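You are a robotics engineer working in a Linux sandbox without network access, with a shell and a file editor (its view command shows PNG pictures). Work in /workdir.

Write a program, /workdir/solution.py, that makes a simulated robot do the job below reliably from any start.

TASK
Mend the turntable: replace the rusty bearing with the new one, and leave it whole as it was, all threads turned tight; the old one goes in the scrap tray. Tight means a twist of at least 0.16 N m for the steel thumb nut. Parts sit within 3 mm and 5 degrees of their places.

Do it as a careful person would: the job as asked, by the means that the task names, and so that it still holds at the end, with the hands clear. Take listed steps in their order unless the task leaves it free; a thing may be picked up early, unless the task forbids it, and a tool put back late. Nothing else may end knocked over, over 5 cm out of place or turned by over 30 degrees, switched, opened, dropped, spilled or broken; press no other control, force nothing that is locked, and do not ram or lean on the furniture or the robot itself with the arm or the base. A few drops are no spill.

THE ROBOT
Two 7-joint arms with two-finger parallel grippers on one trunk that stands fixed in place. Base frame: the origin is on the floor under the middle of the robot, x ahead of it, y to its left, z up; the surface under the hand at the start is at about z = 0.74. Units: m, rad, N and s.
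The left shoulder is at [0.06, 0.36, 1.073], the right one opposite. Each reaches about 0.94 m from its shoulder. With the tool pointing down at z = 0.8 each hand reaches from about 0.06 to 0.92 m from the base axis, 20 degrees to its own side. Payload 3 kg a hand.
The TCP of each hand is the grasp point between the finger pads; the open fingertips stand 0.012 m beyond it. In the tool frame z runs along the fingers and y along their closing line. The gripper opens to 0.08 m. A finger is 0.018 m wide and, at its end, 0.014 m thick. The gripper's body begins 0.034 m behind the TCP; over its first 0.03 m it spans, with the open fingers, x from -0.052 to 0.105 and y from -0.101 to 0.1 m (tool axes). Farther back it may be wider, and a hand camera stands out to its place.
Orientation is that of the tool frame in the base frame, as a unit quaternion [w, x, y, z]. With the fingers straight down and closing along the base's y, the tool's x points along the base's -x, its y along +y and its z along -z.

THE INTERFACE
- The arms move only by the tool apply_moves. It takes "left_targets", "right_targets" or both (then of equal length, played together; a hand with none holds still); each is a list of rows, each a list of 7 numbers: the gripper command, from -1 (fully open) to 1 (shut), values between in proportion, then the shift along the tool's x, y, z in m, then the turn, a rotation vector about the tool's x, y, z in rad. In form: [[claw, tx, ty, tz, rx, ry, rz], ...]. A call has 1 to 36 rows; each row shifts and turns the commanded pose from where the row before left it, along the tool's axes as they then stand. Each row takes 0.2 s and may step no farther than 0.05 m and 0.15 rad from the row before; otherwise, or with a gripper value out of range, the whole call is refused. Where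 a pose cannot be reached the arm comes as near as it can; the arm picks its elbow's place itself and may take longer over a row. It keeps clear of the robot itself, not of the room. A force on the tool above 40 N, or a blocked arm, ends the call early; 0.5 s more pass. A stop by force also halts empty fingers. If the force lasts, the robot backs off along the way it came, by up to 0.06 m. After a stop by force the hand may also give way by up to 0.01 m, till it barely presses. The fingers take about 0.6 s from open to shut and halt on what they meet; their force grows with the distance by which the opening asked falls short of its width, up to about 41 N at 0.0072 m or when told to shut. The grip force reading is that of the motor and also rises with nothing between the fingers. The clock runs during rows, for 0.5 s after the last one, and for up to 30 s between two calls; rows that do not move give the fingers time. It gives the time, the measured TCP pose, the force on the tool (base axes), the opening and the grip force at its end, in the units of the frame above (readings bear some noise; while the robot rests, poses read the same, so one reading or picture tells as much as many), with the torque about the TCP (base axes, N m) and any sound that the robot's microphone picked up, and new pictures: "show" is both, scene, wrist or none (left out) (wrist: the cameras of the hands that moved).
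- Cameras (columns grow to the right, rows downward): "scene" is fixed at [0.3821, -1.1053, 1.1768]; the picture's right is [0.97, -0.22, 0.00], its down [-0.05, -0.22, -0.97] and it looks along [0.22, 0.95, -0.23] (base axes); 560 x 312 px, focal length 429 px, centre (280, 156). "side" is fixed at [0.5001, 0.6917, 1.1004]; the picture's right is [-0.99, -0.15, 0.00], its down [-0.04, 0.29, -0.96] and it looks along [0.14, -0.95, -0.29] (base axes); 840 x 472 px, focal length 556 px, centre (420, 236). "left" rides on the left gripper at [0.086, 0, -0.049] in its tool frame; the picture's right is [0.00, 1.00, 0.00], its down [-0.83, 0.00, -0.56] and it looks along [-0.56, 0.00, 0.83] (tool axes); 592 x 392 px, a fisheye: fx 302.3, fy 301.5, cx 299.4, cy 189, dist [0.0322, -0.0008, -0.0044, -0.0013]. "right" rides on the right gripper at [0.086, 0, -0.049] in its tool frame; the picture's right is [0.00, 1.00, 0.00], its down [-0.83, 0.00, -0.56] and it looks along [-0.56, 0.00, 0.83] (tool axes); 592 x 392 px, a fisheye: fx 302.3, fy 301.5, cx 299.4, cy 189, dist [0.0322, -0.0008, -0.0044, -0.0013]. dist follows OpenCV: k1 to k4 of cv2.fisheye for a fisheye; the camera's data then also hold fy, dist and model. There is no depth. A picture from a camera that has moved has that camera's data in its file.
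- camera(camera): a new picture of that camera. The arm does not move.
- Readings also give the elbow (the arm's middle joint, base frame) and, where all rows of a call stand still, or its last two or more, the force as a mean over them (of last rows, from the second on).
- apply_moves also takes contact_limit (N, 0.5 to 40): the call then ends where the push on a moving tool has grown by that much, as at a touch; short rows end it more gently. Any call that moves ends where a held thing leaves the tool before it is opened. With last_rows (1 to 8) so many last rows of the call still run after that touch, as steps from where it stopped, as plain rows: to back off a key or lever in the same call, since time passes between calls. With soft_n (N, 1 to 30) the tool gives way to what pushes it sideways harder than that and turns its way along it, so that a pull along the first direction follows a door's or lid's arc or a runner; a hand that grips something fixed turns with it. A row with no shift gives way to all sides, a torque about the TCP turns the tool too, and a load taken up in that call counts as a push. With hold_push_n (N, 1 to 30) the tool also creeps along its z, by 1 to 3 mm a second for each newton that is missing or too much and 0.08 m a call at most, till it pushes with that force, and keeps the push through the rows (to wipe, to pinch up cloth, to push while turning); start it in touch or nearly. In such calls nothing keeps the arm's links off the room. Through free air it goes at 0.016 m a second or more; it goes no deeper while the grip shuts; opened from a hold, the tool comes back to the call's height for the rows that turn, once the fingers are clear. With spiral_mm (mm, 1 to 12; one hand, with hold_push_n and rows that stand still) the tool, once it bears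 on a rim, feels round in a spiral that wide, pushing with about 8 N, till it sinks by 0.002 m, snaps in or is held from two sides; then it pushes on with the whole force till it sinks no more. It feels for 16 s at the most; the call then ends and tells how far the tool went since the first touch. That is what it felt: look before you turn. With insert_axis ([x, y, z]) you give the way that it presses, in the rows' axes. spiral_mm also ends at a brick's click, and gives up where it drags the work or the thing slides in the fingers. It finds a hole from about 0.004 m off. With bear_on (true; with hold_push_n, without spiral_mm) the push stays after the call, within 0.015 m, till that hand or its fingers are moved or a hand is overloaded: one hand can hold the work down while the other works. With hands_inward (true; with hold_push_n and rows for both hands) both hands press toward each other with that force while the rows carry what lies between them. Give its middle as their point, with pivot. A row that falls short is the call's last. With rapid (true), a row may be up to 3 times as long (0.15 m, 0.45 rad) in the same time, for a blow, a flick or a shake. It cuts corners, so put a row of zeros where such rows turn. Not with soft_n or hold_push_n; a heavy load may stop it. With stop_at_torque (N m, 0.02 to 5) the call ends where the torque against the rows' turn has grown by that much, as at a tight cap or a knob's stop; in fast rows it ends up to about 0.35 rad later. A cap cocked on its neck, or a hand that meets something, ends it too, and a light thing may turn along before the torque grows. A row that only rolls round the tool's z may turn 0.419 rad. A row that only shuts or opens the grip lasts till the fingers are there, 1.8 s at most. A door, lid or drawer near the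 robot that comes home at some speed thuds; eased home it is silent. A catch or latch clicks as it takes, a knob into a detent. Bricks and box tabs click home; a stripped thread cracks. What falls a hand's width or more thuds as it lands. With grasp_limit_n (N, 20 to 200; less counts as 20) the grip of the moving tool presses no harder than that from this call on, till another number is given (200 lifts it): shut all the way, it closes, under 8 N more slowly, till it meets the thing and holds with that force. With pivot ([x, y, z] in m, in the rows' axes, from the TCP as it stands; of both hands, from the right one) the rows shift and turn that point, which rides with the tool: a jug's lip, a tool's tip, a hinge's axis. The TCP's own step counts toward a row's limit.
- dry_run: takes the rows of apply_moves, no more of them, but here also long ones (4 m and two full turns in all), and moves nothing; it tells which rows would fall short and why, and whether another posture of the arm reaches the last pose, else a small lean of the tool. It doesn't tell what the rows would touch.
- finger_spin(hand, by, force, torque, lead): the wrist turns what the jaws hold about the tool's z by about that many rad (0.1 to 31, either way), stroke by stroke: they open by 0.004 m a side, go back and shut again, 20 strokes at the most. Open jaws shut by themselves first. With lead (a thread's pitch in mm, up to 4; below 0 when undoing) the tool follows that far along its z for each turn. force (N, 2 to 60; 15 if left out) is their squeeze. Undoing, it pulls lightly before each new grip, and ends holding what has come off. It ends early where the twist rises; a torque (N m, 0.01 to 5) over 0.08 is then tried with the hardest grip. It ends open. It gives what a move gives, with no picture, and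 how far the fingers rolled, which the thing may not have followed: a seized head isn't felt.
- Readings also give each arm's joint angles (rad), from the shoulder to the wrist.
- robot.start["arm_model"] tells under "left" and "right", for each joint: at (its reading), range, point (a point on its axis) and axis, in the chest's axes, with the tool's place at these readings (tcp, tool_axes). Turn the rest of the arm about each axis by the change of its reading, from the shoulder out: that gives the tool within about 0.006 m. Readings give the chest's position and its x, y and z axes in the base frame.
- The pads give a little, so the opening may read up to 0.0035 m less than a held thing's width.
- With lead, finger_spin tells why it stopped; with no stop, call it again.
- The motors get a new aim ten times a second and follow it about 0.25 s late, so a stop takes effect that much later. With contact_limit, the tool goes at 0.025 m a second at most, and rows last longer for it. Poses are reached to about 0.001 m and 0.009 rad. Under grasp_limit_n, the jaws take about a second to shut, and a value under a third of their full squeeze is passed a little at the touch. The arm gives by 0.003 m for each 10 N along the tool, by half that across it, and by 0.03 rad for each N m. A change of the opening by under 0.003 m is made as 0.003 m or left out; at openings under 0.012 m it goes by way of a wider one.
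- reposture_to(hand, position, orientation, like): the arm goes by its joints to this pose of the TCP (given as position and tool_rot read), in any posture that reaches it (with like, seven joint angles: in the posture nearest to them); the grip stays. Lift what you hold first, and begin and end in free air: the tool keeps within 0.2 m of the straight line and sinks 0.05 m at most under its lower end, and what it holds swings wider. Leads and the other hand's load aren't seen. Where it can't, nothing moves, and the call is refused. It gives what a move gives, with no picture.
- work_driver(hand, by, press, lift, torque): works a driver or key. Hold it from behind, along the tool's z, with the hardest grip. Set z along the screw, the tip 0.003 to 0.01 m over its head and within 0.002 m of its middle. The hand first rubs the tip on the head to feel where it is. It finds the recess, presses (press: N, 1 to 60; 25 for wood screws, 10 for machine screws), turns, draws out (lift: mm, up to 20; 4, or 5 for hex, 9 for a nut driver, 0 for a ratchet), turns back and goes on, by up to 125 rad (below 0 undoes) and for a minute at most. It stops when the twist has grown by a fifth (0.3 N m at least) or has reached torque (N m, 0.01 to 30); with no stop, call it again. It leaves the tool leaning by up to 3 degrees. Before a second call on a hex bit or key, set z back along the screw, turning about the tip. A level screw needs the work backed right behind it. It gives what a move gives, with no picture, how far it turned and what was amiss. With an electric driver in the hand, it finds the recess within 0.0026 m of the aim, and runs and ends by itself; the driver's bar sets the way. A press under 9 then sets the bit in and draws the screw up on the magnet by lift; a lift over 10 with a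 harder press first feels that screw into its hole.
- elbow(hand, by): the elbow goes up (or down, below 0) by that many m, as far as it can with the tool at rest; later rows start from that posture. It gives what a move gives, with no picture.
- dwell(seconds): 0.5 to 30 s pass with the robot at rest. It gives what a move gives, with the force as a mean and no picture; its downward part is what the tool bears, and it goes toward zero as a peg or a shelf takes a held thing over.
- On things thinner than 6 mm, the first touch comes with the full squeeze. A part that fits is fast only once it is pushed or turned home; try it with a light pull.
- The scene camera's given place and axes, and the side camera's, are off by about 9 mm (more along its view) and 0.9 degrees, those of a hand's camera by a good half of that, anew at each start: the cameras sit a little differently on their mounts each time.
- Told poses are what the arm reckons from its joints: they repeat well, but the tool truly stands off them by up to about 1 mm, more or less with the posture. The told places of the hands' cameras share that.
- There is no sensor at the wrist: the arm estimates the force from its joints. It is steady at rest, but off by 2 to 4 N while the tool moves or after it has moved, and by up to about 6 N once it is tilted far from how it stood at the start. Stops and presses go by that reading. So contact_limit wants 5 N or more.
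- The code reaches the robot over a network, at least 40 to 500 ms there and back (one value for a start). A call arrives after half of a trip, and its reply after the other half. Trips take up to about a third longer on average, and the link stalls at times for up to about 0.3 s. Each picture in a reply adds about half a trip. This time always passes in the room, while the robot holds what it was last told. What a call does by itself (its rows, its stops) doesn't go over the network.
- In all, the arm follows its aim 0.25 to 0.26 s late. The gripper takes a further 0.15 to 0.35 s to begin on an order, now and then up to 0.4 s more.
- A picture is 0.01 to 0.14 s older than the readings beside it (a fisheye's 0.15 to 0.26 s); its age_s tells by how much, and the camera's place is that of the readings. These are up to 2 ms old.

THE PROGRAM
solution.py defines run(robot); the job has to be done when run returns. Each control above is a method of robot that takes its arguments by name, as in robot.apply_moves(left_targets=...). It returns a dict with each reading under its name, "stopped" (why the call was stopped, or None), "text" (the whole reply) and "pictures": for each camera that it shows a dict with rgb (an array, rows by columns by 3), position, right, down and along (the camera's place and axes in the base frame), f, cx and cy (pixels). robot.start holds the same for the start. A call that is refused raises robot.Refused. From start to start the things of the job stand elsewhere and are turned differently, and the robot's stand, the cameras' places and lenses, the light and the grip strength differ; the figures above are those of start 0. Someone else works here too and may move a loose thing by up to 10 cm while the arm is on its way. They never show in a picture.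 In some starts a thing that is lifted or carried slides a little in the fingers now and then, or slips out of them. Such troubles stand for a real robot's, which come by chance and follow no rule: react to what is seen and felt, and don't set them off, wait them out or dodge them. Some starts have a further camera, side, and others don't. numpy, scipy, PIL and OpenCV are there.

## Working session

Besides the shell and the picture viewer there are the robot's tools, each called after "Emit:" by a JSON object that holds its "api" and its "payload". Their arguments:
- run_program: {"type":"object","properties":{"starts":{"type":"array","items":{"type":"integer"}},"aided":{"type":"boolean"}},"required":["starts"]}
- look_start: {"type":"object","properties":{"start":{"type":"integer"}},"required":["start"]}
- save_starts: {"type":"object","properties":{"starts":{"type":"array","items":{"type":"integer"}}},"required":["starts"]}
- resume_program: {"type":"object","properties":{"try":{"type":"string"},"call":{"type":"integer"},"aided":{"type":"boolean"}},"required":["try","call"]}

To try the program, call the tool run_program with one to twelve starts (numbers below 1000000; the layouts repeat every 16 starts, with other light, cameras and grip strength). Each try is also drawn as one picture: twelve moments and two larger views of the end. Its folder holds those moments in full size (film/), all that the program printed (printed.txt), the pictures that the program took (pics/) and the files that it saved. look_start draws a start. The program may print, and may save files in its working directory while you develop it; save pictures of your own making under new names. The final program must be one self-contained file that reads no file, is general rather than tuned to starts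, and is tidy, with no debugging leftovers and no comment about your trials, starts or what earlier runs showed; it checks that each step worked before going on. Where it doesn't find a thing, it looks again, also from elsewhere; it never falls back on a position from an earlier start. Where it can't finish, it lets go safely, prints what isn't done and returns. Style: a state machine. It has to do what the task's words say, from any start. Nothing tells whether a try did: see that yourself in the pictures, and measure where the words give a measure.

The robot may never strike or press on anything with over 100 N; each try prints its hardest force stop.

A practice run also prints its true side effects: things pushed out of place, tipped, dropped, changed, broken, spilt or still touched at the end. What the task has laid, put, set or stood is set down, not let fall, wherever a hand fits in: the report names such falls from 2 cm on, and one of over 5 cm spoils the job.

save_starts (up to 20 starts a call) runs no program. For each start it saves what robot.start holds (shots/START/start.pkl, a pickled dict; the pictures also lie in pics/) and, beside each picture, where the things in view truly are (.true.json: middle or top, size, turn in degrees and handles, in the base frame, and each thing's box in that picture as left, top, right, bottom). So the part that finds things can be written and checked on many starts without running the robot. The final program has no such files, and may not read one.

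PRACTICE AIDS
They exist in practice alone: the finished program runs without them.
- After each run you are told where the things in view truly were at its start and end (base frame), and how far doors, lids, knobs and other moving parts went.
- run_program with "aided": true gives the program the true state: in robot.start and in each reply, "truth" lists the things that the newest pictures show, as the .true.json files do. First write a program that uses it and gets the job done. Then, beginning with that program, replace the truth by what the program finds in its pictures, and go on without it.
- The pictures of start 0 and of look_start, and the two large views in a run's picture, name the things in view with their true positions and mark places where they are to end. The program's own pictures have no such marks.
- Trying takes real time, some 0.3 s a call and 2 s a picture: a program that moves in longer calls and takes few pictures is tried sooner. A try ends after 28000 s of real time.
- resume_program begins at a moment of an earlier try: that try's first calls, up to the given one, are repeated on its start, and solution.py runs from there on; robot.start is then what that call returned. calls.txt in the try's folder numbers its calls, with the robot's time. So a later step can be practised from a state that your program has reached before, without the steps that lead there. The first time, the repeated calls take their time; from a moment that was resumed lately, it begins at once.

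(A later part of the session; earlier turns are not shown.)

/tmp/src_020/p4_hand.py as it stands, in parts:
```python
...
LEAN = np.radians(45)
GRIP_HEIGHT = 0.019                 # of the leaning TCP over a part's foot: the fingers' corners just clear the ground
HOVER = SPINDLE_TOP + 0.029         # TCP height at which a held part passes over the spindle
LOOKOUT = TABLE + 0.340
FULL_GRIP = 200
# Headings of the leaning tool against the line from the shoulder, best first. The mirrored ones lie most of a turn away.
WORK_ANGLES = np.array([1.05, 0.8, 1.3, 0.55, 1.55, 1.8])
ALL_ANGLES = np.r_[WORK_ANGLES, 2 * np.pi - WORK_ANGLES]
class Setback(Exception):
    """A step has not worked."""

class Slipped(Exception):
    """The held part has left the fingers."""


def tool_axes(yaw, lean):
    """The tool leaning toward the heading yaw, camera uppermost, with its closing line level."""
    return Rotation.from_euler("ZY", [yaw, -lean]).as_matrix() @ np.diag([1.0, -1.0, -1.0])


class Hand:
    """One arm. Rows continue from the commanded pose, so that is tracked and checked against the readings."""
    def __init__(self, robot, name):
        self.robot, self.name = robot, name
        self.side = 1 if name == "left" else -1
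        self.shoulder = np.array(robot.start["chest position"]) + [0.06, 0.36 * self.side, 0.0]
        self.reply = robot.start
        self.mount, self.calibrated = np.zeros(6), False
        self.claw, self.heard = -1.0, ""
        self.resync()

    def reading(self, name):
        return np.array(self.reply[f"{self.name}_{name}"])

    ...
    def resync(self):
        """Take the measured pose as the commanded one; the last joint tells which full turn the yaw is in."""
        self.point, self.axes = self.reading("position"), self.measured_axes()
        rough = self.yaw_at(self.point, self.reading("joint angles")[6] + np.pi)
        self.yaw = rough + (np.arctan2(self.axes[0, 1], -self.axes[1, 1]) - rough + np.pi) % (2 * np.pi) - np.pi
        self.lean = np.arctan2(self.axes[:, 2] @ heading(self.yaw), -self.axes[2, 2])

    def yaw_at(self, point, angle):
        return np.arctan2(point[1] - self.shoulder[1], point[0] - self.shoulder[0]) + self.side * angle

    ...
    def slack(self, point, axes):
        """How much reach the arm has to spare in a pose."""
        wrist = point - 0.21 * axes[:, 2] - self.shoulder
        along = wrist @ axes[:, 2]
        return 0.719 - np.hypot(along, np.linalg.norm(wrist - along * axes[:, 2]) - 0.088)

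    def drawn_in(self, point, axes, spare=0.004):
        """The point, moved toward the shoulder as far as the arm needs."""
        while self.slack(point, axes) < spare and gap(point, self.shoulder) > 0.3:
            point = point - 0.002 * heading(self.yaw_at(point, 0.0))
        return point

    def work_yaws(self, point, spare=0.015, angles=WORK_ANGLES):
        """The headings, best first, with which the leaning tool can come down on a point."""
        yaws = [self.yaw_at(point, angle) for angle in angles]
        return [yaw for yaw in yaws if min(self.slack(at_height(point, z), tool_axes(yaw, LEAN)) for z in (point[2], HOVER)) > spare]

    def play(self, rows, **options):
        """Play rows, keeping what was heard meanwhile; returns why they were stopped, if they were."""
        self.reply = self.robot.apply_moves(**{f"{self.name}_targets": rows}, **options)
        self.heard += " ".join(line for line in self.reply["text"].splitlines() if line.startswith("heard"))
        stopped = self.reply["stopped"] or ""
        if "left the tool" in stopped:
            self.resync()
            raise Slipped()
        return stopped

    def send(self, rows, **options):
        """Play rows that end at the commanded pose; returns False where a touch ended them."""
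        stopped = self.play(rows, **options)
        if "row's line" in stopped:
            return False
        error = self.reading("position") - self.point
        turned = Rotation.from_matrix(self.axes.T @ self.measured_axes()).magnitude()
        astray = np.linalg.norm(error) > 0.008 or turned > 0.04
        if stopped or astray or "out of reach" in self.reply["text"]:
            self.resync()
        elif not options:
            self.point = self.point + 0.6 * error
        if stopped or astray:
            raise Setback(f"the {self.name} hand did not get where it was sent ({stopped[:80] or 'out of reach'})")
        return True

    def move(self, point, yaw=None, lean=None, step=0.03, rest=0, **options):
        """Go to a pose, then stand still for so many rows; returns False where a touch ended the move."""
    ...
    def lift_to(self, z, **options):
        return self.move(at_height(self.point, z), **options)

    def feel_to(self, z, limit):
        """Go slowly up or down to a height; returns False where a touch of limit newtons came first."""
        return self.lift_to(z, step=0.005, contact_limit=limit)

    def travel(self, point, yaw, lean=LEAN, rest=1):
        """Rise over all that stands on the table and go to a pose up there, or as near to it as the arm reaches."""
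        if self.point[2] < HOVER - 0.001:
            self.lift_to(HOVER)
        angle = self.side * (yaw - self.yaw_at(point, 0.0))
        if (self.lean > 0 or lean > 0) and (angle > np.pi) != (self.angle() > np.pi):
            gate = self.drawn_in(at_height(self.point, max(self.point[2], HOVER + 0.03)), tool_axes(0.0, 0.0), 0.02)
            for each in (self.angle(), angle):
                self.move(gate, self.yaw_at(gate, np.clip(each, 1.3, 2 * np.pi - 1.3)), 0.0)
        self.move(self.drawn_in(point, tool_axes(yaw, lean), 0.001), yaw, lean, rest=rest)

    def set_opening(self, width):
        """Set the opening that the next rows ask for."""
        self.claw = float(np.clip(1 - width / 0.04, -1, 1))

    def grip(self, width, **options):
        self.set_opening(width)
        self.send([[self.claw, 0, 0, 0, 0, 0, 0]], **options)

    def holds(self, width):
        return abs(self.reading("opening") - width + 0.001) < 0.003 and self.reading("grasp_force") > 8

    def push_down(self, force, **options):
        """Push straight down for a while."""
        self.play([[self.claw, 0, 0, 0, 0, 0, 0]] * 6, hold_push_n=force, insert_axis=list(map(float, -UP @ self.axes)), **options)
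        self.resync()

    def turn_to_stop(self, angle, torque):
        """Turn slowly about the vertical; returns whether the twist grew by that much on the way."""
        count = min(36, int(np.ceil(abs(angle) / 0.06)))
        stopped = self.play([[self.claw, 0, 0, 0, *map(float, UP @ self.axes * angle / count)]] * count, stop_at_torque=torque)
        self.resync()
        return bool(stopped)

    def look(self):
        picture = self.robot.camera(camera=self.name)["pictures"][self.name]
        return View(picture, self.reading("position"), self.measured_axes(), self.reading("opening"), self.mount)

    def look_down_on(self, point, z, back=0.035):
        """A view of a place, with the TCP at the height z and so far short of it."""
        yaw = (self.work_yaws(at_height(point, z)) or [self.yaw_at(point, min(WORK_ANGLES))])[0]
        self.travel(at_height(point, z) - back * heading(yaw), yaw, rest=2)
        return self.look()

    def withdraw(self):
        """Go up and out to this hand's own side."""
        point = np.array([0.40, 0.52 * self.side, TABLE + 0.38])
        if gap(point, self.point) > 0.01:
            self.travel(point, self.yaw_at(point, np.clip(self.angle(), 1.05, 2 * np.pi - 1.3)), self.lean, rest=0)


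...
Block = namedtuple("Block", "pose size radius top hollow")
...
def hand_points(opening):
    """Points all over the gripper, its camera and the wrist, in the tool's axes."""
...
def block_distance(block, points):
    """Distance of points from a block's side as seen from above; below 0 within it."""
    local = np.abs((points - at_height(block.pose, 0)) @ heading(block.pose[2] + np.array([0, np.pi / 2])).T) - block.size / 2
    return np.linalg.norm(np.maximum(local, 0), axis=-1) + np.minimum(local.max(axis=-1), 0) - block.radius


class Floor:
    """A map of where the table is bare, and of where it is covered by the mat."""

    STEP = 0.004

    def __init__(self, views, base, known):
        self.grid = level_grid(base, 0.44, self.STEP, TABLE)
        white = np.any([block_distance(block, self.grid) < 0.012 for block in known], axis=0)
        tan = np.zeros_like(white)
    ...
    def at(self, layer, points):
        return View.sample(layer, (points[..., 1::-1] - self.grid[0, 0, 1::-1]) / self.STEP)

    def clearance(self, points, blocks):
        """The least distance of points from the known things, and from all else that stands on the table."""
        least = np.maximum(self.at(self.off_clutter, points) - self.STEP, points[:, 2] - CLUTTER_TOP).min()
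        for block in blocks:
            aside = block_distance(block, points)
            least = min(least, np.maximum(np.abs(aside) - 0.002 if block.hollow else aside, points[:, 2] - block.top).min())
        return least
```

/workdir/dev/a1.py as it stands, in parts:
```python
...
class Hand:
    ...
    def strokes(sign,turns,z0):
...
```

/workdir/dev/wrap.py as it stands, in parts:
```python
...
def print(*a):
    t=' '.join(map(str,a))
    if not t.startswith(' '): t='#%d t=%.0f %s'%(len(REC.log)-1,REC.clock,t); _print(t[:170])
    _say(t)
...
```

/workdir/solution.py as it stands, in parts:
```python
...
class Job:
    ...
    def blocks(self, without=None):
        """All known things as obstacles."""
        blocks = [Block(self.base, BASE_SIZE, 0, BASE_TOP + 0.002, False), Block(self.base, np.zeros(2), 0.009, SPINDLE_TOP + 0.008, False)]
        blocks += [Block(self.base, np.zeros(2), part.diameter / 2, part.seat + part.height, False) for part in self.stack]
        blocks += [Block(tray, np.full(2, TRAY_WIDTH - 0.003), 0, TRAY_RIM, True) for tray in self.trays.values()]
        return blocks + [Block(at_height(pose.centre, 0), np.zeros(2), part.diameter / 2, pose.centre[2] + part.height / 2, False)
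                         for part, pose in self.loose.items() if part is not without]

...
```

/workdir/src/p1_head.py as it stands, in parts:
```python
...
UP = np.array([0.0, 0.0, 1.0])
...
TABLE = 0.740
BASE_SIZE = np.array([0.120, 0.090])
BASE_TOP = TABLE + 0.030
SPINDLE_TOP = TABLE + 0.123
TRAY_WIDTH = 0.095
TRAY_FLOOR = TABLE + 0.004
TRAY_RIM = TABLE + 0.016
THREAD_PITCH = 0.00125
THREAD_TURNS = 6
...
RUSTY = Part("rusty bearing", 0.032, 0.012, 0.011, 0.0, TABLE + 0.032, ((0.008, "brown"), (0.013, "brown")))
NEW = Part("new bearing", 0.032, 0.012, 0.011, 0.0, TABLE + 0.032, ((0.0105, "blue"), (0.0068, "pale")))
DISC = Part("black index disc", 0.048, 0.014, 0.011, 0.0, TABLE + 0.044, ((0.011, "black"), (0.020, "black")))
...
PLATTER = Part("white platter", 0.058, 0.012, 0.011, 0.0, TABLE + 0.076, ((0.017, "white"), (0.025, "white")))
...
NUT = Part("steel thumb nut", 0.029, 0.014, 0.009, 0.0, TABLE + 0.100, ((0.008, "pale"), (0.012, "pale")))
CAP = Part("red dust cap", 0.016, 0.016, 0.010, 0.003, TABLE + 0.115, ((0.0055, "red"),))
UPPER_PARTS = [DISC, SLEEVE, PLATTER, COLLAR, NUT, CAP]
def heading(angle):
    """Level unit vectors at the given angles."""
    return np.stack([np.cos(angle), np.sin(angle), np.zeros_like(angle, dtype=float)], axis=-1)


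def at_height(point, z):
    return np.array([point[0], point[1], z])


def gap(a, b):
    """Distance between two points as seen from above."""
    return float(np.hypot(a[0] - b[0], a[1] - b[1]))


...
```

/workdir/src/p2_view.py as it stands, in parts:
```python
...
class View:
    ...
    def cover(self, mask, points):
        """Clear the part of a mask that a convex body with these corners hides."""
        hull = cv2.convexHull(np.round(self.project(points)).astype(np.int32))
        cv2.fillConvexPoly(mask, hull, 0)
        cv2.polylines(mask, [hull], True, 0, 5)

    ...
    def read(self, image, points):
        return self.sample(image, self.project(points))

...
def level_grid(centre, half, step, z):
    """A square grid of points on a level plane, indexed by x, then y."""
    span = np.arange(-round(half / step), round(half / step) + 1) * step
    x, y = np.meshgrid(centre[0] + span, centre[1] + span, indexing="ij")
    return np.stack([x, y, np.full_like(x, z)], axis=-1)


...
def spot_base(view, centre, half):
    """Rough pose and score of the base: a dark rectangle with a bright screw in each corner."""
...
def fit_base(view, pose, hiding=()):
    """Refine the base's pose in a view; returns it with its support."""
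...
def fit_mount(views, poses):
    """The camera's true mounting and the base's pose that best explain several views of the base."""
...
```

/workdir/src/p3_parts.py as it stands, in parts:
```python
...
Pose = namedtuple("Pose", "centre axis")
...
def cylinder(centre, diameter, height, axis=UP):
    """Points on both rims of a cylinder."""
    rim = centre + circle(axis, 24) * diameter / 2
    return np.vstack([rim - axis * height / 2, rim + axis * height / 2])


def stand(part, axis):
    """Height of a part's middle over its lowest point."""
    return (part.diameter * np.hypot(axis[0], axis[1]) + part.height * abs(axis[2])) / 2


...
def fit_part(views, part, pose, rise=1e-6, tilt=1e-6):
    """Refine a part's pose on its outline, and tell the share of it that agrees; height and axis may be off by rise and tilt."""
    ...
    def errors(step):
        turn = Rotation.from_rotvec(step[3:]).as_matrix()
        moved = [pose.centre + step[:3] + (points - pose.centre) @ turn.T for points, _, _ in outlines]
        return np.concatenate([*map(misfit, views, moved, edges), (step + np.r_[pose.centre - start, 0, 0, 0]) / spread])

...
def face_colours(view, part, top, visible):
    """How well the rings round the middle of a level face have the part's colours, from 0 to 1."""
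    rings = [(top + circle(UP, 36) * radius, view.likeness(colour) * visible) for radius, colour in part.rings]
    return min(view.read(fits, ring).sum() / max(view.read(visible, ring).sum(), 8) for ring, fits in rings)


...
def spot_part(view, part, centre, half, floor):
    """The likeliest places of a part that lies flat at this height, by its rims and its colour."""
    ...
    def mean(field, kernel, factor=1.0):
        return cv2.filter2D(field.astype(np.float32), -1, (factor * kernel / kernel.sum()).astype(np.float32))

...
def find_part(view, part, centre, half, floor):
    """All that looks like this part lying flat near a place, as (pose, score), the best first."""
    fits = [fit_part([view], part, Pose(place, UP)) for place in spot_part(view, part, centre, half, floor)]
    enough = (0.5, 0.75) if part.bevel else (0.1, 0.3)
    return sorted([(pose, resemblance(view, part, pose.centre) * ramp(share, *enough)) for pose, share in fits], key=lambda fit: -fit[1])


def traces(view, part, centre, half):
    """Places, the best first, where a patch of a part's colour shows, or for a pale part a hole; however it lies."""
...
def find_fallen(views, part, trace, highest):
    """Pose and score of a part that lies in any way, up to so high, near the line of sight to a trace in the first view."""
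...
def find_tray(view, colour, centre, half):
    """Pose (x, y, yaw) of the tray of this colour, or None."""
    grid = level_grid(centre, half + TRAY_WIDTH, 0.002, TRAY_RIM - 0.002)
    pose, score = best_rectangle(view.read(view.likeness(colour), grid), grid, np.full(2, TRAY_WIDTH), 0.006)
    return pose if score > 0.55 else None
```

View /workdir/v/a.png

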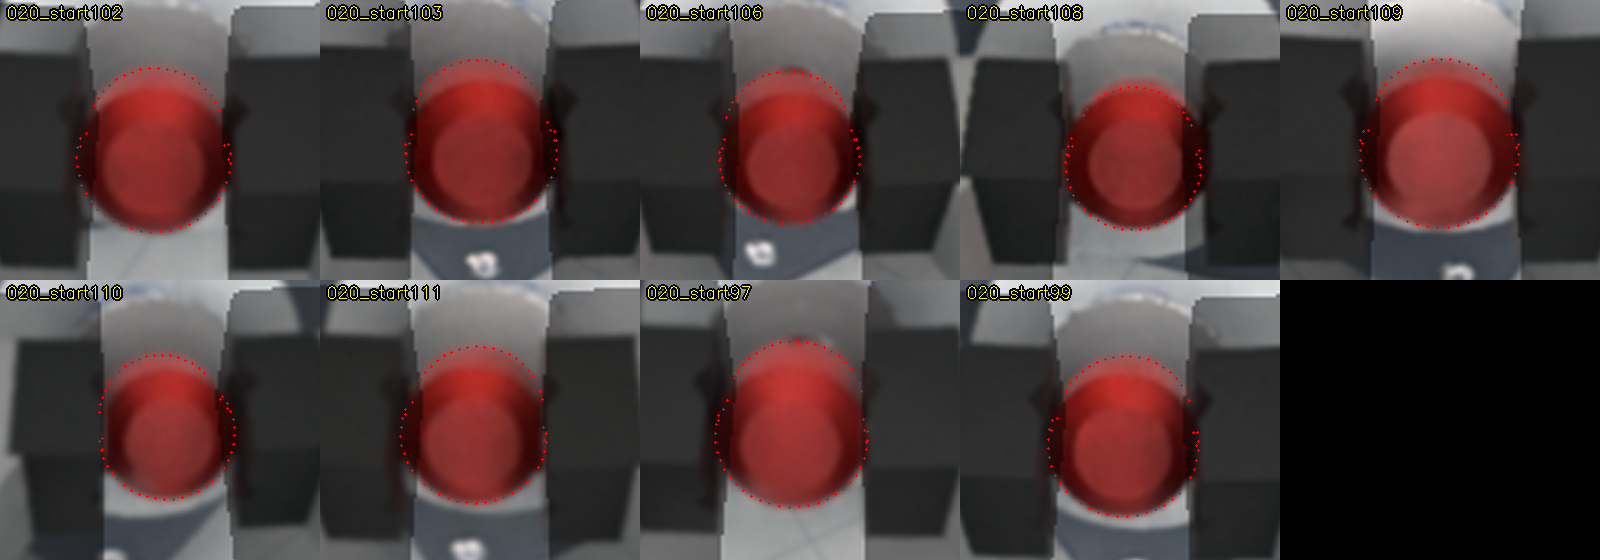

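```bash
cd /workdir && cat > /tmp/sub.py <<'E'
def sub(p,pairs):
    p='/workdir/src/'+p; s=open(p).read()
    for a,b in pairs:
        assert s.count(a)==1,(p,a,s.count(a))
        s=s.replace(a,b)
    open(p,'w').write(s)
E
python3 - <<'E'
exec(open('/tmp/sub.py').read())
sub('p4_hand.py',[
('''class Slipped(Exception):
    """The held part has left the fingers."""


''',''),
('''        self.claw, self.heard = -1.0, ""
''','''        self.claw, self.open_width = -1.0, 0.08
        self.heard, self.strained = "", False
'''),
('''    def drawn_in(self, point, axes, spare=0.004):
        """The point, moved toward the shoulder as far as the arm needs."""
        while self.slack(point, axes) < spare and gap(point, self.shoulder) > 0.3:
            point = point - 0.002 * heading(self.yaw_at(point, 0.0))
        return point

    def work_yaws(self, point, spare=0.015, angles=WORK_ANGLES):
        """The headings, best first, with which the leaning tool can come down on a point."""
        yaws = [self.yaw_at(point, angle) for angle in angles]
        return [yaw for yaw in yaws if min(self.slack(at_height(point, z), tool_axes(yaw, LEAN)) for z in (point[2], HOVER)) > spare]
''','''    def drawn_in(self, point, axes, spare=0.004):
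        """The point, moved toward or away from the shoulder as far as the arm needs."""
        while self.slack(point, axes) < spare and abs(gap(point, self.shoulder) - EASY_REACH) > 0.002:
            point = point + np.copysign(0.002, EASY_REACH - gap(point, self.shoulder)) * heading(self.yaw_at(point, 0.0))
        return point

    def work_yaws(self, point, spare=0.015, angles=WORK_ANGLES, lean=LEAN):
        """The headings, best first, with which the leaning tool can come down on a point."""
        yaws = [self.yaw_at(point, angle) for angle in angles]
        return [yaw for yaw in yaws if min(self.slack(at_height(point, z), tool_axes(yaw, lean)) for z in (point[2], HOVER)) > spare]
'''),
('''        """How much reach the arm has to spare in a pose."""''','''        """How far a pose is from stretching the arm straight, and from folding it up."""'''),
('''        return 0.719 - np.hypot(along, np.linalg.norm(wrist - along * axes[:, 2]) - 0.088)''',
 '''        return min(0.719 - np.hypot(along, np.linalg.norm(wrist - along * axes[:, 2]) - 0.088), np.linalg.norm(wrist) - 0.255)'''),
('''FULL_GRIP = 200
''','''EASY_REACH = 0.52                   # distance from the shoulder that suits the arm best
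FULL_GRIP = 200
'''),
('''            raise Slipped()
''','''            raise Setback("the held part slipped out of the fingers")
'''),
('''        if stopped or astray:
            raise Setback(''','''        if stopped or astray:
            self.strained = not stopped
            raise Setback('''),
('''    def travel(self''','''    def ease_to(self, z, limit=8):
        """The same where no touch is expected: since the force reading wanders, a first stop is checked by a second try."""
        if self.feel_to(z, limit):
            return True
        self.lift_to(self.point[2] - np.copysign(0.003, z - self.point[2]))
        return self.feel_to(z, limit)

    def travel(self'''),
('''        self.claw = float(np.clip(1 - width / 0.04, -1, 1))
''','''        self.claw = float(np.clip(1 - width / 0.04, -1, 1))
        self.open_width = width or self.open_width
'''),
('''    def look_down_on(self, point, z, back=0.035):
        """A view of a place, with the TCP at the height z and so far short of it."""
        yaw = (self.work_yaws(at_height(point, z)) or [self.yaw_at(point, min(WORK_ANGLES))])[0]
        self.travel(at_height(point, z) - back * heading(yaw), yaw, rest=2)
        return self.look()
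''','''    def look_down_on(self, point, z, back=0.035, aside=0.0):
        """A view of a place, with the TCP at the height z, so far short of it and so far to its left."""
        yaw = (self.work_yaws(at_height(point, z)) or [self.yaw_at(point, min(WORK_ANGLES))])[0]
        self.travel(at_height(point, z) - back * heading(yaw) + aside * heading(yaw + np.pi / 2), yaw, rest=2)
        return self.look()

    def untangle(self):
        """Go back, high above the table, to the posture in which the arm began."""
        self.move(self.drawn_in(at_height(self.point, LOOKOUT), self.axes, 0.02))
        position, orientation, like = (list(self.robot.start[f"{self.name}_{name}"]) for name in ("position", "tool_rot", "joint angles"))
        self.reply = self.robot.reposture_to(hand=self.name, position=position, orientation=orientation, like=like)
        self.strained = False
        self.resync()
'''),
('''pose.centre[2]''','''pose.centre[2]''') if False else ('''class Floor:''','''class Floor:'''),
])
E
cat > src/p5_job.py <<'E'


# ---------------------------------------------------------------------------------------------- the job

WHOLE = [NEW] + UPPER_PARTS
NUT_FREE_RISE = THREAD_PITCH * THREAD_TURNS
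# Strokes that turn the nut: the tool's lean, and its first and last heading. Leaning outward gives reach, but shorter strokes.
STROKES = ((0.0, -0.25, 5.0), (-0.2, 1.9, 4.4), (-0.45, 2.2, 4.1))
NUT_JAWS = NUT.diameter + 0.013
TIGHT = 0.16
ROOM = 0.012                        # clearance round the hand that is as good as any more
MOST_LEAN = 0.95                    # beyond this the gripper's body would meet the table
MOST_VISITS = 7                     # to any state while the stack stays the same

# A way to take a fallen part. Set down with the tool at release_lean, it is left tilted by residue.
Grasp = namedtuple("Grasp", "hand point yaw lean release_lean residue grip_height")


def jaws_for(part):
    return min(0.08, part.diameter + 0.018)


def rest_height(part):
    """Height of a part's foot when it is merely slid on to the spindle."""
    return part.seat + (NUT_FREE_RISE if part is NUT else 0.0)


def fallen_grasps(hand, part, pose):
    """All ways in which a hand reaches a part across its diameter, however it lies."""
    level = np.hypot(*pose.axis[:2]) < 0.2
    for lean, (lowest, highest) in ((LEAN, (0.5, 1.85)), (LEAN, (4.45, 5.75)), (0.0, (-0.2, 5.0)), (-0.15, (-0.2, 5.0))):
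        along = hand.side * (np.arctan2(pose.axis[1], pose.axis[0]) - hand.yaw_at(pose.centre, 0.0)) % np.pi
        angles = np.arange(lowest, highest, 0.25) if level else along + np.pi * np.arange(-1, 2)
        for yaw in hand.work_yaws(pose.centre, 0.012, angles[(angles >= lowest) & (angles <= highest)], lean):
            tilt = np.arctan2(pose.axis @ heading(yaw), pose.axis[2])
            tilt += 2 * np.pi * (tilt < -2.9)
            release_lean = np.clip(lean + tilt, 0.0, MOST_LEAN) if abs(tilt) > 0.2 else LEAN if lean == LEAN else 0.0
            turn = Rotation.from_matrix(tool_axes(yaw, release_lean) @ tool_axes(yaw, lean).T)
            for back, up in ((0.0, 0.0), (0.005, 0.0), (-0.005, 0.0), (0.0, 0.008)):
                offset = UP * max(up, GRIP_HEIGHT - stand(part, pose.axis)) - back * heading(yaw)
                height = max(turn.apply(offset)[2] + stand(part, turn.apply(pose.axis)), GRIP_HEIGHT - 0.003)
                yield Grasp(hand, pose.centre + offset, yaw, lean, release_lean, abs(tilt - release_lean + lean), height)


class Job:
    """The state machine. Each state is a method that returns the next one."""

    def __init__(self, robot):
        self.robot = robot
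        self.troubles = (Setback, robot.Refused)
        self.hands = [Hand(robot, "left"), Hand(robot, "right")]
        self.hand = self.hands[0]           # the one at work
        self.base = self.floor = None
        self.overviews, self.trays, self.taken_spots = [], {}, []
        self.stack = [RUSTY] + UPPER_PARTS  # what is on the spindle, from the bottom up
        self.loose = {}                     # poses of the parts that lie about
        self.lost = {}                      # last known places of the parts that have to be looked for
        self.held, self.grip_height = None, GRIP_HEIGHT
        self.release_lean = None            # set where the held part has to be put down and taken anew
        self.nut_engaged, self.nut_tight, self.cap_home = True, False, False

    def run(self):
        state, visits = self.survey, Counter()
        while state:
            step = (state.__name__, *self.stack)
            visits[step] += 1
            try:
                state = state() if visits[step] <= MOST_VISITS else self.give_up
            except self.troubles as trouble:
                print(f"Setback in '{state.__name__}': {trouble}")
                state = self.regroup

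    def next_state(self):
        """Choose the next step from what is held, what is on the spindle and what lies about."""
        sound = self.stack == WHOLE[:len(self.stack)] and (self.cap_home or CAP not in self.stack)
        if self.held:
            if self.release_lean is not None:
                return self.park
            if self.held is RUSTY:
                return self.scrap if self.hand.work_yaws(at_height(self.trays["red"], TRAY_FLOOR + GRIP_HEIGHT)) else self.park
            return self.fit if sound and self.held is WHOLE[len(self.stack)] and self.hand is self.nearest(self.base) else self.park
        if self.lost:
            return self.search
        if not sound:
            return self.unscrew if self.stack[-1] is NUT and self.nut_engaged else self.take_off
        if self.stack and self.stack[-1] is NUT and not self.nut_tight:
            return self.tighten
        return self.inspect if self.stack == WHOLE and self.in_scrap(RUSTY) else self.fetch

    # ---- what is known of the table

    def nearest(self, point):
        return min(self.hands, key=lambda hand: gap(hand.shoulder, point))

    def taker(self, part):
        """The hand that is to bring a part to its place."""
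        return self.nearest(self.trays["red"] if part is RUSTY else self.base)

    def lose(self, part, point):
        self.loose.pop(part, None)
        self.lost[part] = point

    def blocks(self, without=None):
        """All known things as obstacles."""
        blocks = [Block(self.base, BASE_SIZE, 0, BASE_TOP + 0.002, False), Block(self.base, np.zeros(2), 0.009, SPINDLE_TOP + 0.008, False)]
        blocks += [Block(self.base, np.zeros(2), part.diameter / 2, part.seat + part.height, False) for part in self.stack]
        blocks += [Block(tray, np.full(2, TRAY_WIDTH - 0.003), 0, TRAY_RIM, True) for tray in self.trays.values()]
        return blocks + [Block(pose.centre, np.zeros(2), part.diameter / 2, pose.centre[2] + part.height / 2, False)
                         for part, pose in self.loose.items() if part is not without]

    def room_at(self, point, yaw, lean, opening, part):
        """The clearance round the hand in a pose, from all but this part."""
        return min(ROOM, self.floor.clearance(point + hand_points(opening) @ tool_axes(yaw, lean).T, self.blocks(part)))

    def approach(self, hand, point, opening, part, angles=ALL_ANGLES, lean=LEAN):
        """The heading with which a hand has room at a point, and how much; (None, -1) out of reach."""
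        best = (None, -1)
        for yaw in hand.work_yaws(point, 0.015, angles, lean):
            room = self.room_at(point, yaw, lean, opening, part)
            if room == ROOM:
                return yaw, room
            if room > best[1] + 0.0015:
                best = (yaw, room)
        return best

    def free_spot(self, part, lean):
        """The bare place on the mat, near the turntable, where this hand and the next have room for a part."""
        places = level_grid(self.base, 0.30, 0.01, TABLE + GRIP_HEIGHT).reshape(-1, 3)
        room = np.min([block_distance(block, places) for block in self.blocks()] + [self.floor.at(self.floor.on_mat, places)], axis=0)
        places = [place for place in places[room > part.diameter / 2 + 0.028] if all(gap(place, spot) > 0.07 for spot in self.taken_spots)]
        for place in sorted(places, key=lambda place: gap(place, self.base) + 0.5 * abs(gap(place, self.hand.shoulder) - EASY_REACH)):
            if all(hand.work_yaws(place, 0.03) and self.approach(hand, place, jaws_for(part), part, WORK_ANGLES, each)[1] == ROOM
                   for hand, each in ((self.hand, lean), (self.taker(part), LEAN))):
                return place
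        raise Setback(f"there is no room for the {part.name}")

    def within_tray(self, colour, point):
        """How far within a tray's rim a point lies."""
        return -block_distance(Block(self.trays[colour], np.full(2, TRAY_WIDTH), 0, TRAY_RIM, True), point)

    def in_scrap(self, part):
        return part in self.loose and self.within_tray("red", self.loose[part].centre) > part.diameter / 2 - 0.002

    def ground_at(self, point):
        return TRAY_FLOOR if any(self.within_tray(colour, point) > 0.005 for colour in self.trays) else TABLE

    # ---- looking

    def use(self, hand):
        """Put this hand to work, with the other one out of its way and its camera calibrated."""
        for other in self.hands:
            if other is not hand:
                other.withdraw()
        self.hand = hand
        if self.base is not None and not hand.calibrated:
            self.calibrate()

    def sight_base(self, view, centre, half, least_support):
        """The base's pose in a view that shows it whole, or None."""
        pose, score = spot_base(view, centre, half)
        pose, support = fit_base(view, pose)
        if score < 0.9 or support < least_support:
            return None
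        if self.base is not None:
            pose[2] = self.base[2] + (pose[2] - self.base[2] + np.pi / 2) % np.pi - np.pi / 2
        return pose

    def find_base(self):
        """Look for the turntable from high up, from one place after another; returns the view that shows it."""
        for place in ([] if self.base is None else [self.base]) + LOOKOUT_PLACES:
            view = self.hand.look_down_on(place, LOOKOUT, 0.2 if self.held else 0.035)
            pose = self.sight_base(view, place, 0.26, 2.5)
            if pose is not None:
                self.base = pose
                return view
        raise Setback("the turntable is not to be seen")

    def calibrate(self):
        """Find how the camera truly sits on the hand, from views of the base in several postures."""
        hand = self.hand
        hand.set_opening(0.08)
        views = [self.find_base(), hand.look_down_on(self.base, HOVER + 0.04)]
        for angle, z in ((1.0, 0.06), (2.7, 0.10), (4.4, 0.06)):
            hand.travel(at_height(self.base, HOVER + z), hand.yaw_at(self.base, angle), 0.0, rest=2)
            views.append(hand.look())
        found = [(view, self.sight_base(view, self.base, 0.03, 0)) for view in views]
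        found = [(view, pose) for view, pose in found if pose is not None]
        if len(found) < 4:
            raise Setback("the base is not clear in enough views")
        mount, base, support = fit_mount(*zip(*found))
        if support < 2.5:
            raise Setback("the views of the base disagree")
        hand.mount, hand.calibrated, self.base = mount, True, base
        self.overviews += [view for view, _ in found]
        hand.move(hand.point, hand.yaw_at(self.base, 1.05))

    def track_base(self, view, hiding=()):
        """Update the base's pose from a close view; returns whether it is still about where it was."""
        pose, support = fit_base(view, self.base, hiding)
        if support >= 2:
            self.base = pose
        return support >= 2

    def hover(self, z=HOVER):
        """Bring the leaning tool over the spindle, wherever that now is; returns the view from there."""
        hand = self.hand
        for _ in range(4):
            aim = at_height(self.base, z)
            yaws = hand.work_yaws(at_height(self.base, RUSTY.seat + GRIP_HEIGHT))
            if not yaws:
                raise Setback("the turntable is out of reach")
            hand.travel(aim - heading(yaws[0]) * (0.06 if self.held in (DISC, PLATTER) else 0.0), yaws[0], rest=2)
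            view = hand.look()
            hiding = [cylinder(hand.point - UP * 0.01, self.held.diameter + 0.004, 0.02)] if self.held else []
            if not self.track_base(view, hiding):
                self.find_base()
            elif gap(self.base, aim) < 0.003:
                return view
        raise Setback("the turntable does not stay in view")

    def tops_stack(self, part):
        """Look from above whether a part's face shows all round the spindle."""
        view, top = self.hover(HOVER + 0.004), rest_height(part) + part.height
        visible = view.visible.copy()
        if top < SPINDLE_TOP:
            view.cover(visible, cylinder(at_height(self.base, (top + SPINDLE_TOP) / 2), 0.008, SPINDLE_TOP - top))
        share = face_colours(view, part, at_height(self.base, top), visible)
        print("     sits", part.name, round(share, 2)) if share < 0.95 else 0
        return share > 0.6

    def is_other(self, part, point):
        """Whether something else is known to be at a place."""
        return any(gap(point, place) < 0.012 for place in [self.base] + [pose.centre for other, pose in self.loose.items() if other is not part])

    def sight_part(self, view, part, near, half):
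        """Note where a part lies flat in a view; returns whether it is there."""
        for pose, score in find_part(view, part, near, half, self.ground_at(near)):
            print('     seen', part.name, round(score, 2)) if score < 0.7 and half < 0.02 else 0
            if score > 0.5 and not self.is_other(part, pose.centre):
                self.loose[part] = Pose(at_height(pose.centre, self.ground_at(pose.centre) + part.height / 2), UP)
                return True
        return False

    def sight_fallen(self, part, point):
        """Look at a place from three sides, and note how the part lies there; returns whether it does."""
        views = [self.hand.look_down_on(point, HOVER, back, aside) for back, aside in ((0.11, 0.09), (0.11, -0.09), (0.0, 0.0))][::-1]
        by_spindle = self.stack and gap(point, self.base) < 0.06
        highest = self.stack[-1].seat + self.stack[-1].height if by_spindle else BASE_TOP
        places = [place for place in traces(views[0], part, point, 0.05) if not self.is_other(part, place)][:3] or [point]
        pose, score = max((find_fallen(views, part, place, highest) for place in places), key=lambda fit: fit[1])
        print("     fallen", part.name, pose.centre.round(3), round(np.degrees(np.arccos(pose.axis[2]))), round(score, 2))
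        if score < 0.45 or self.is_other(part, pose.centre):
            return False
        foot = pose.centre[2] - stand(part, pose.axis)
        ground = min((self.ground_at(pose.centre), BASE_TOP + 0.001), key=lambda z: abs(z - foot))
        self.loose[part] = Pose(pose.centre + UP * (ground - foot if foot < ground + 0.005 and foot > ground - 0.005 else 0.0), pose.axis)
        return True

    def sight_trays(self, view):
        """Note the trays that a view shows; returns their colours."""
        seen = {colour: find_tray(view, colour, self.trays.get(colour, self.base), 0.12 if colour in self.trays else 0.34) for colour in ("red", "green")}
        self.trays.update({colour: pose for colour, pose in seen.items() if pose is not None})
        return [colour for colour, pose in seen.items() if pose is not None]

    def sight_held(self, view):
        """Where the middle of the held part is."""
        part = self.held
        expected = self.hand.reading("position") + UP * (part.height / 2 - self.grip_height)
        places = [expected, *spot_part(view, part, expected, 0.008, expected[2] - part.height / 2)]
        fits = [fit_part([view], part, Pose(place, UP), 0.001) for place in places]
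        pose, share = max(fits, key=lambda fit: fit[1] - 30 * abs(fit[0].centre[2] - expected[2]))
        print("     held", part.name, ((pose.centre - expected) @ tool_axes(self.hand.yaw, 0) * 1e3).round(1), round(share, 2))
        if share < 0.3:
            raise Setback(f"the {part.name} is not clear in the fingers")
        return pose.centre

    # ---- handling

    def close_on(self, part, z):
        """Come down round a part and grip it; a little higher, where the fingers catch what it lies on."""
        hand = self.hand
        if not hand.ease_to(z) and hand.point[2] > z + 0.003:
            raise Setback(f"the fingers met something on the way down to the {part.name}")
        for _ in range(2):
            hand.grip(0, grasp_limit_n=FULL_GRIP)
            if hand.holds(part.diameter):
                self.held, self.release_lean = part, None
                self.grip_height = GRIP_HEIGHT + hand.reading("position")[2] - z
                self.loose.pop(part, None)
                return
            print("     missed", part.name, hand.reading("opening"))
            hand.grip(hand.open_width)
            hand.lift_to(hand.point[2] + 0.0015)
        raise Setback(f"the fingers did not close on the {part.name}")

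    def check_hold(self):
        if not self.hand.holds(self.held.diameter):
            raise Setback(f"the {self.held.name} is no longer in the fingers")

    def let_go(self, opening):
        """Open the fingers; until the part has been seen again it counts as lost."""
        self.lose(self.held, self.hand.point)
        self.held = None
        self.hand.grip(opening)

    def set_down(self, spot, yaw, lean, opening):
        """Carry the held part to a spot, lower it till it touches, let go, and see that it lies there."""
        hand, part = self.hand, self.held
        z = self.ground_at(spot) + self.grip_height
        hand.travel(at_height(spot, HOVER), yaw, lean, rest=0)
        hand.lift_to(z + 0.02)
        for _ in range(3):
            if hand.point[2] > z + 0.002:
                hand.lift_to(z - 0.004, step=0.003, contact_limit=6)
        print("     down", part.name, round((hand.point[2] - z) * 1e3, 1)) if abs(hand.point[2] - z) > 0.002 else 0
        if hand.point[2] > z + 0.009:
            self.taken_spots.append(spot)
            raise Setback(f"something lies where the {part.name} is to go")
        self.let_go(opening)
        hand.lift_to(z + 0.05, rest=2)
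        if self.release_lean is None and self.sight_part(hand.look(), part, spot, 0.015):
            del self.lost[part]

    def back_off(self):
        """Open fingers that no longer hold their part, and rise gently."""
        hand = self.hand
        if self.held and not hand.holds(self.held.diameter):
            self.let_go(hand.open_width)
        elif not self.held:
            hand.grip(hand.open_width)
        elif self.release_lean is None:
            self.release_lean = LEAN
        if hand.point[2] < HOVER - 0.001 and not hand.ease_to(HOVER, 15):
            raise Setback(f"the {hand.name} hand is caught on something")

    def stroke(self):
        """The lean, and the lowest and highest yaw, of the longest stroke that the arm can make round the spindle."""
        hand = self.hand
        for lean, *angles in STROKES:
            yaws = sorted(hand.yaw_at(self.base, angle) for angle in angles)
            if min(hand.slack(at_height(self.base, z), tool_axes(yaw, lean)) for yaw in yaws for z in (NUT.seat, HOVER)) > 0.006:
                return lean, *yaws
        raise Setback("the nut is out of reach")

    def come_round_nut(self, z):
        """Bring the fingers round the nut from above; two opposite views give the axis free of the camera's errors."""
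        self.use(self.nearest(self.base))
        hand = self.hand
        self.hover(HOVER + 0.004)
        lean, low, high = self.stroke()
        hand.set_opening(NUT_JAWS)
        over = hand.drawn_in(at_height(self.base, hand.point[2]), tool_axes(0.0, 0.0), 0.008)
        seen = []
        for angle in (1.05, 1.05 + np.pi):
            hand.move(over, hand.yaw_at(self.base, angle), 0.0, rest=2)
            if not self.track_base(hand.look()):
                raise Setback("the base is not where it was")
            seen.append(self.base)
        hand.move(over, hand.yaw_at(self.base, np.pi), lean)
        hand.move(at_height(np.mean(seen, axis=0), over[2]))
        if not hand.ease_to(z):
            raise Setback("the fingers met something on the way down to the nut")
        return low, high

    def grip_nut(self, yaw, force):
        """Turn the open fingers back to a yaw and take the nut anew."""
        self.hand.move(self.hand.point, yaw)
        self.hand.grip(0, grasp_limit_n=force)
        if not self.hand.holds(NUT.diameter):
            raise Setback("the fingers did not close on the nut")

    def turn_nut(self, turns, z, start, end):
        """Turn the nut anticlockwise (clockwise below 0) in strokes between two yaws, following its thread from the height z."""
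        hand = self.hand
        count = int(np.ceil(turns * 2 * np.pi / (end - start)))
        for stroke in range(count):
            self.grip_nut(start, FULL_GRIP if stroke == 0 and turns > 0 else 25)
            rise = min(THREAD_PITCH * turns * (stroke + 1) / count, NUT_FREE_RISE)
            hand.move(at_height(hand.point, z + rise), start + 2 * np.pi * turns / count)
            hand.grip(NUT_JAWS)

    def twist_tight(self, start):
        """One slow clockwise stroke with the hardest grip; returns whether the nut has taken well over the twist that makes it tight."""
        hand = self.hand
        self.grip_nut(start, FULL_GRIP)
        zero, twists = max(hand.reading("ft_torque")[2], 0.0), []
        if hand.turn_to_stop(-1.1, 1.5 * TIGHT):
            while len(twists) < 12 and sum(twist > 1.9 * TIGHT for twist in twists[:-2]) < 2:
                hand.move(hand.point, hand.yaw - 0.06, rest=1)
                twists.append(hand.reading("ft_torque")[2] - zero)
        print("     twist", zero, np.round(twists, 2))
        hand.grip(NUT_JAWS)
        return sum(twist > 1.9 * TIGHT for twist in twists) >= 2

    def leave_nut(self):
        hand = self.hand
        hand.move(hand.point, hand.yaw_at(self.base, np.pi))
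        hand.lift_to(HOVER + 0.004)
        hand.move(hand.drawn_in(hand.point, tool_axes(0.0, 0.0), 0.008), lean=0.0)
        hand.move(hand.point, hand.yaw_at(self.base, 1.05))

    def lower_to_seat(self):
        """Slide the held part down the spindle, feeling round for the bore where it stops short."""
        hand, part = self.hand, self.held
        home, wiggles = rest_height(part) + self.grip_height, 0
        while wiggles < 3:
            before = hand.reading("position")[2]
            hand.feel_to(home - 0.004, 7)
            print("     on", round((hand.reading("position")[2] - home) * 1e3, 1)) if hand.reading("position")[2] > home + 0.002 else 0
            if hand.reading("position")[2] > home + 0.002 and (part is CAP or hand.reading("position")[2] > before - 0.001):
                hand.push_down(15 if part is CAP else 8, spiral_mm=4)
                wiggles += 1
                print("     wiggled", round((hand.point[2] - home) * 1e3, 1))
            if hand.reading("position")[2] < home + 0.002 or "snap" in hand.heard:
                return
        raise Setback(f"the {part.name} does not go down to its seat")

    # ---- states

    def survey(self):
        """Find the turntable, the trays and the bare parts of the table."""
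        self.use(self.hand)
        self.find_base()
        self.use(self.nearest(self.base))
        for looked, shift in enumerate(((-0.06, 0.13), (-0.06, -0.13), (0.08, 0.2), (0.08, -0.2), (-0.15, 0.0))):
            if looked < 2 or len(self.trays) < 2:
                self.overviews.append(self.hand.look_down_on(self.base[:2] + shift, LOOKOUT))
                self.sight_trays(self.overviews[-1])
        if len(self.trays) < 2:
            raise Setback("a tray is not to be seen")
        self.floor = Floor(self.overviews, self.base, self.blocks())
        self.loose[NEW] = Pose(at_height(self.trays["green"], TRAY_FLOOR + NEW.height / 2), UP)
        return self.next_state()

    def unscrew(self):
        """Run the nut up to the end of its thread, where it rests loose."""
        z = NUT.seat + NUT.height
        self.turn_nut(THREAD_TURNS + 0.7, z, *self.come_round_nut(z))
        self.nut_engaged = False
        self.leave_nut()
        return self.next_state()

    def take_off(self):
        """Lift the top part off the spindle."""
        self.use(self.nearest(self.base))
        hand, part = self.hand, self.stack[-1]
        hand.set_opening(jaws_for(part))
        if not self.tops_stack(part):
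            self.lose(self.stack.pop(), self.base)
            raise Setback(f"the {part.name} is not on top of the stack")
        hand.move(at_height(self.base, HOVER))
        self.close_on(part, rest_height(part) + GRIP_HEIGHT)
        self.stack.pop()
        self.cap_home = False
        if not hand.ease_to(HOVER, 15):
            self.let_go(jaws_for(part))
            self.nut_engaged = part is NUT
            raise Setback(f"the {part.name} does not come off")
        self.check_hold()
        return self.next_state()

    def park(self):
        """Set the held part down on a bare place of the mat, within reach of the hand that takes it next."""
        part, lean = self.held, LEAN if self.release_lean is None else self.release_lean
        spot = self.free_spot(part, lean)
        self.set_down(spot, self.approach(self.hand, spot, jaws_for(part), part, WORK_ANGLES, lean)[0], lean, jaws_for(part))
        return self.next_state()

    def scrap(self):
        """Set the rusty bearing down in the middle of the scrap tray."""
        hand, opening = self.hand, RUSTY.diameter + 0.008
        aim = at_height(self.trays["red"], TRAY_FLOOR + GRIP_HEIGHT)
        yaw, _ = self.approach(hand, aim, opening, RUSTY)
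        hand.travel(at_height(aim, HOVER) - 0.05 * heading(yaw), yaw, rest=2)
        if "red" not in self.sight_trays(hand.look()) and "red" not in self.sight_trays(hand.look_down_on(aim, LOOKOUT, 0.1)):
            raise Setback("the scrap tray is not to be seen")
        if gap(self.trays["red"], aim) < 0.008:
            self.set_down(self.trays["red"], yaw, LEAN, opening)
        return self.next_state()

    def fetch(self):
        """Pick up the loose part that is due next, looking at it from high and from low on the way."""
        part = WHOLE[len(self.stack)] if self.in_scrap(RUSTY) else RUSTY
        point = self.loose[part].centre + UP * (GRIP_HEIGHT - part.height / 2)
        self.use(next((hand for hand in [self.taker(part)] + self.hands if hand.work_yaws(point)), self.nearest(point)))
        hand = self.hand
        opening = jaws_for(part) if self.ground_at(point) == TABLE else part.diameter + 0.012
        yaw, room = self.approach(hand, point, opening, part)
        print("     room", part.name, round(room * 1e3, 1)) if room < ROOM else 0
        if yaw is None:
            self.lose(part, point)
            raise Setback(f"the {part.name} is out of reach")
        hand.set_opening(opening)
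        hand.travel(at_height(point, HOVER), yaw, rest=2)
        view = hand.look()
        self.sight_trays(view)
        if not self.sight_part(view, part, point, 0.015) and not self.sight_part(view, part, point, 0.13):
            self.lose(part, point)
        elif gap(self.loose[part].centre, point) < 0.005:
            if room < -0.002:
                return lambda: self.rescue(part)
            hand.move(at_height(self.loose[part].centre, point[2] + 0.035), rest=2)
            if self.sight_part(hand.look(), part, point, 0.008):
                hand.move(at_height(self.loose[part].centre, point[2] + 0.02))
                self.close_on(part, point[2])
                hand.lift_to(HOVER)
                self.check_hold()
        return self.next_state()

    def fit(self):
        """Thread the held part on to the spindle, down to its seat; press the cap on till it snaps."""
        hand, part = self.hand, self.held
        view = self.hover()
        self.check_hold()
        hand.move(hand.point + at_height(self.base, 0) - at_height(self.sight_held(view), 0) - UP * 0.003)
        hand.heard = ""
        self.lower_to_seat()
        for force in (14, 20, 26):
            if part is CAP and "snap" not in hand.heard:
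                hand.push_down(force)
        print("     cap", hand.heard) if part is CAP else 0
        self.cap_home = part is CAP
        self.let_go(jaws_for(part))
        return self.next_state()

    def tighten(self):
        """Run the nut down, tighten it, and measure the twist that it takes."""
        z = NUT.seat + NUT.height + (0.0 if self.nut_engaged else NUT_FREE_RISE)
        low, high = self.come_round_nut(z)
        if not self.nut_engaged:
            self.nut_engaged = True
            self.turn_nut(0.25 - THREAD_TURNS, z, high, low)
        self.nut_tight = any(self.twist_tight(high) for _ in range(14))
        self.leave_nut()
        if not self.nut_tight:
            raise Setback("the nut has not come down tight")
        return self.next_state()

    def search(self):
        """Find a part that has left the fingers or its place: on the spindle, or wherever a trace of it shows."""
        part, near = next(iter(self.lost.items()))
        if gap(near, self.base) < 0.05:
            self.use(self.nearest(self.base))
            if self.tops_stack(part):
                self.stack.append(part)
                del self.lost[part]
                return self.next_state()
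        print(f"Looking for the {part.name}.")
        self.hand.set_opening(0.08)
        checked = []
        lookouts = [(near, HOVER + 0.08, 0.15)] + [(self.base[:2] + 0.15 * heading(angle)[:2], LOOKOUT, 0.25) for angle in (2.4, 3.9, 5.5, 0.8)]
        for centre, z, half in lookouts + [(near, LOOKOUT, 0.3)]:
            found = traces(self.hand.look_down_on(centre, z, 0.08), part, centre, half)
            for place in [place for place in found if self.floor.at(self.floor.off_clutter, place) > 0 and not self.is_other(part, place)][:3]:
                able = [hand for hand in [self.hand] + self.hands if hand.work_yaws(place)]
                if able and all(gap(place, old) > 0.02 for old in checked):
                    checked.append(place)
                    self.use(able[0])
                    if self.sight_fallen(part, place):
                        del self.lost[part]
                        centre, axis = self.loose[part]
                        flat = axis[2] > 0.97 and centre[2] < TRAY_FLOOR + part.height / 2 + 0.004
                        return self.next_state() if flat else lambda: self.rescue(part)
        print(f"The {part.name} is nowhere to be seen.")
        return self.give_up

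    def rescue(self, part):
        """Pick up a part that lies tilted, on top of something or hemmed in, so that it can be set down flat."""
        pose, opening = self.loose[part], min(0.08, part.diameter + 0.012)
        self.lose(part, pose.centre)

        def merit(grasp):
            room = self.room_at(grasp.point, grasp.yaw, grasp.lean, opening, part)
            return min(room, 0.002) + 0.1 * room - 0.003 * max(grasp.residue, 0.4) + 0.0005 * (grasp.hand is self.hand) - 0.05 * gap(grasp.point, pose.centre) - 0.05 * grasp.point[2]

        grasp = max((grasp for hand in self.hands for grasp in fallen_grasps(hand, part, pose)), key=merit, default=None)
        if grasp is None:
            raise Setback(f"the {part.name} is out of reach")
        print("     grasp", grasp.hand.name, ((grasp.point - pose.centre) * 1e3).round(), np.round([grasp.hand.side * (grasp.yaw - grasp.hand.yaw_at(grasp.point, 0)), *grasp[3:]], 3), round(1e3 * self.room_at(grasp.point, grasp.yaw, grasp.lean, opening, part), 1))
        self.use(grasp.hand)
        self.hand.set_opening(opening)
        self.hand.travel(at_height(grasp.point, HOVER + 0.02), grasp.yaw, grasp.lean)
        self.hand.move(at_height(grasp.point, max(grasp.point[2] + 0.06, HOVER - 0.04)))
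        self.close_on(part, grasp.point[2])
        del self.lost[part]
        self.release_lean, self.grip_height = grasp.release_lean, grasp.grip_height
        self.hand.lift_to(HOVER + 0.02, step=0.015)
        self.check_hold()
        return self.next_state()

    def inspect(self):
        """See that the rusty bearing lies in the scrap tray, and take the hands away."""
        view = self.hand.look_down_on(self.trays["red"], HOVER + 0.05)
        self.sight_trays(view)
        if not self.sight_part(view, RUSTY, self.trays["red"], 0.04) or not self.in_scrap(RUSTY):
            self.lose(RUSTY, self.trays["red"])
            raise Setback("the rusty bearing is not in the scrap tray")
        self.hand.withdraw()
        print("The turntable is mended.")

    def regroup(self):
        """After a setback: back off and take a fresh look."""
        self.back_off()
        if self.hand.strained:
            self.hand.untangle()
        if self.floor is None:
            return self.survey
        if not self.held and not self.lost:
            self.sight_trays(self.find_base())
        return self.next_state()

    def give_up(self):
        """Set down what is held, take the hand away and tell what is left to do."""
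        with suppress(*self.troubles):
            self.back_off()
            if self.held:
                self.park()
        with suppress(*self.troubles):
            if self.held:
                self.hand.ease_to(TABLE + self.grip_height)
                self.let_go(jaws_for(self.held))
            self.hand.withdraw()
        left = [f"fit the {part.name}" for part in WHOLE if part not in self.stack or RUSTY in self.stack]
        left += ["tighten the nut"] * (not self.nut_tight) + ["press the cap on"] * (not self.cap_home)
        left += ["put the rusty bearing in the scrap tray"] * (not self.in_scrap(RUSTY))
        print("Not done: " + (", ".join(left) or "the last check") + ".")


def run(robot):
    Job(robot).run()
E
python3 - <<'E'
exec(open('/tmp/sub.py').read())
sub('p4_hand.py',[('''LOOKOUT = TABLE + 0.340
''','''LOOKOUT = TABLE + 0.340
LOOKOUT_PLACES = [(0.64, 0.04), (0.55, 0.20), (0.55, -0.15), (0.74, 0.10), (0.45, 0.0)]
''')])
E
```

```text
(no output)
```

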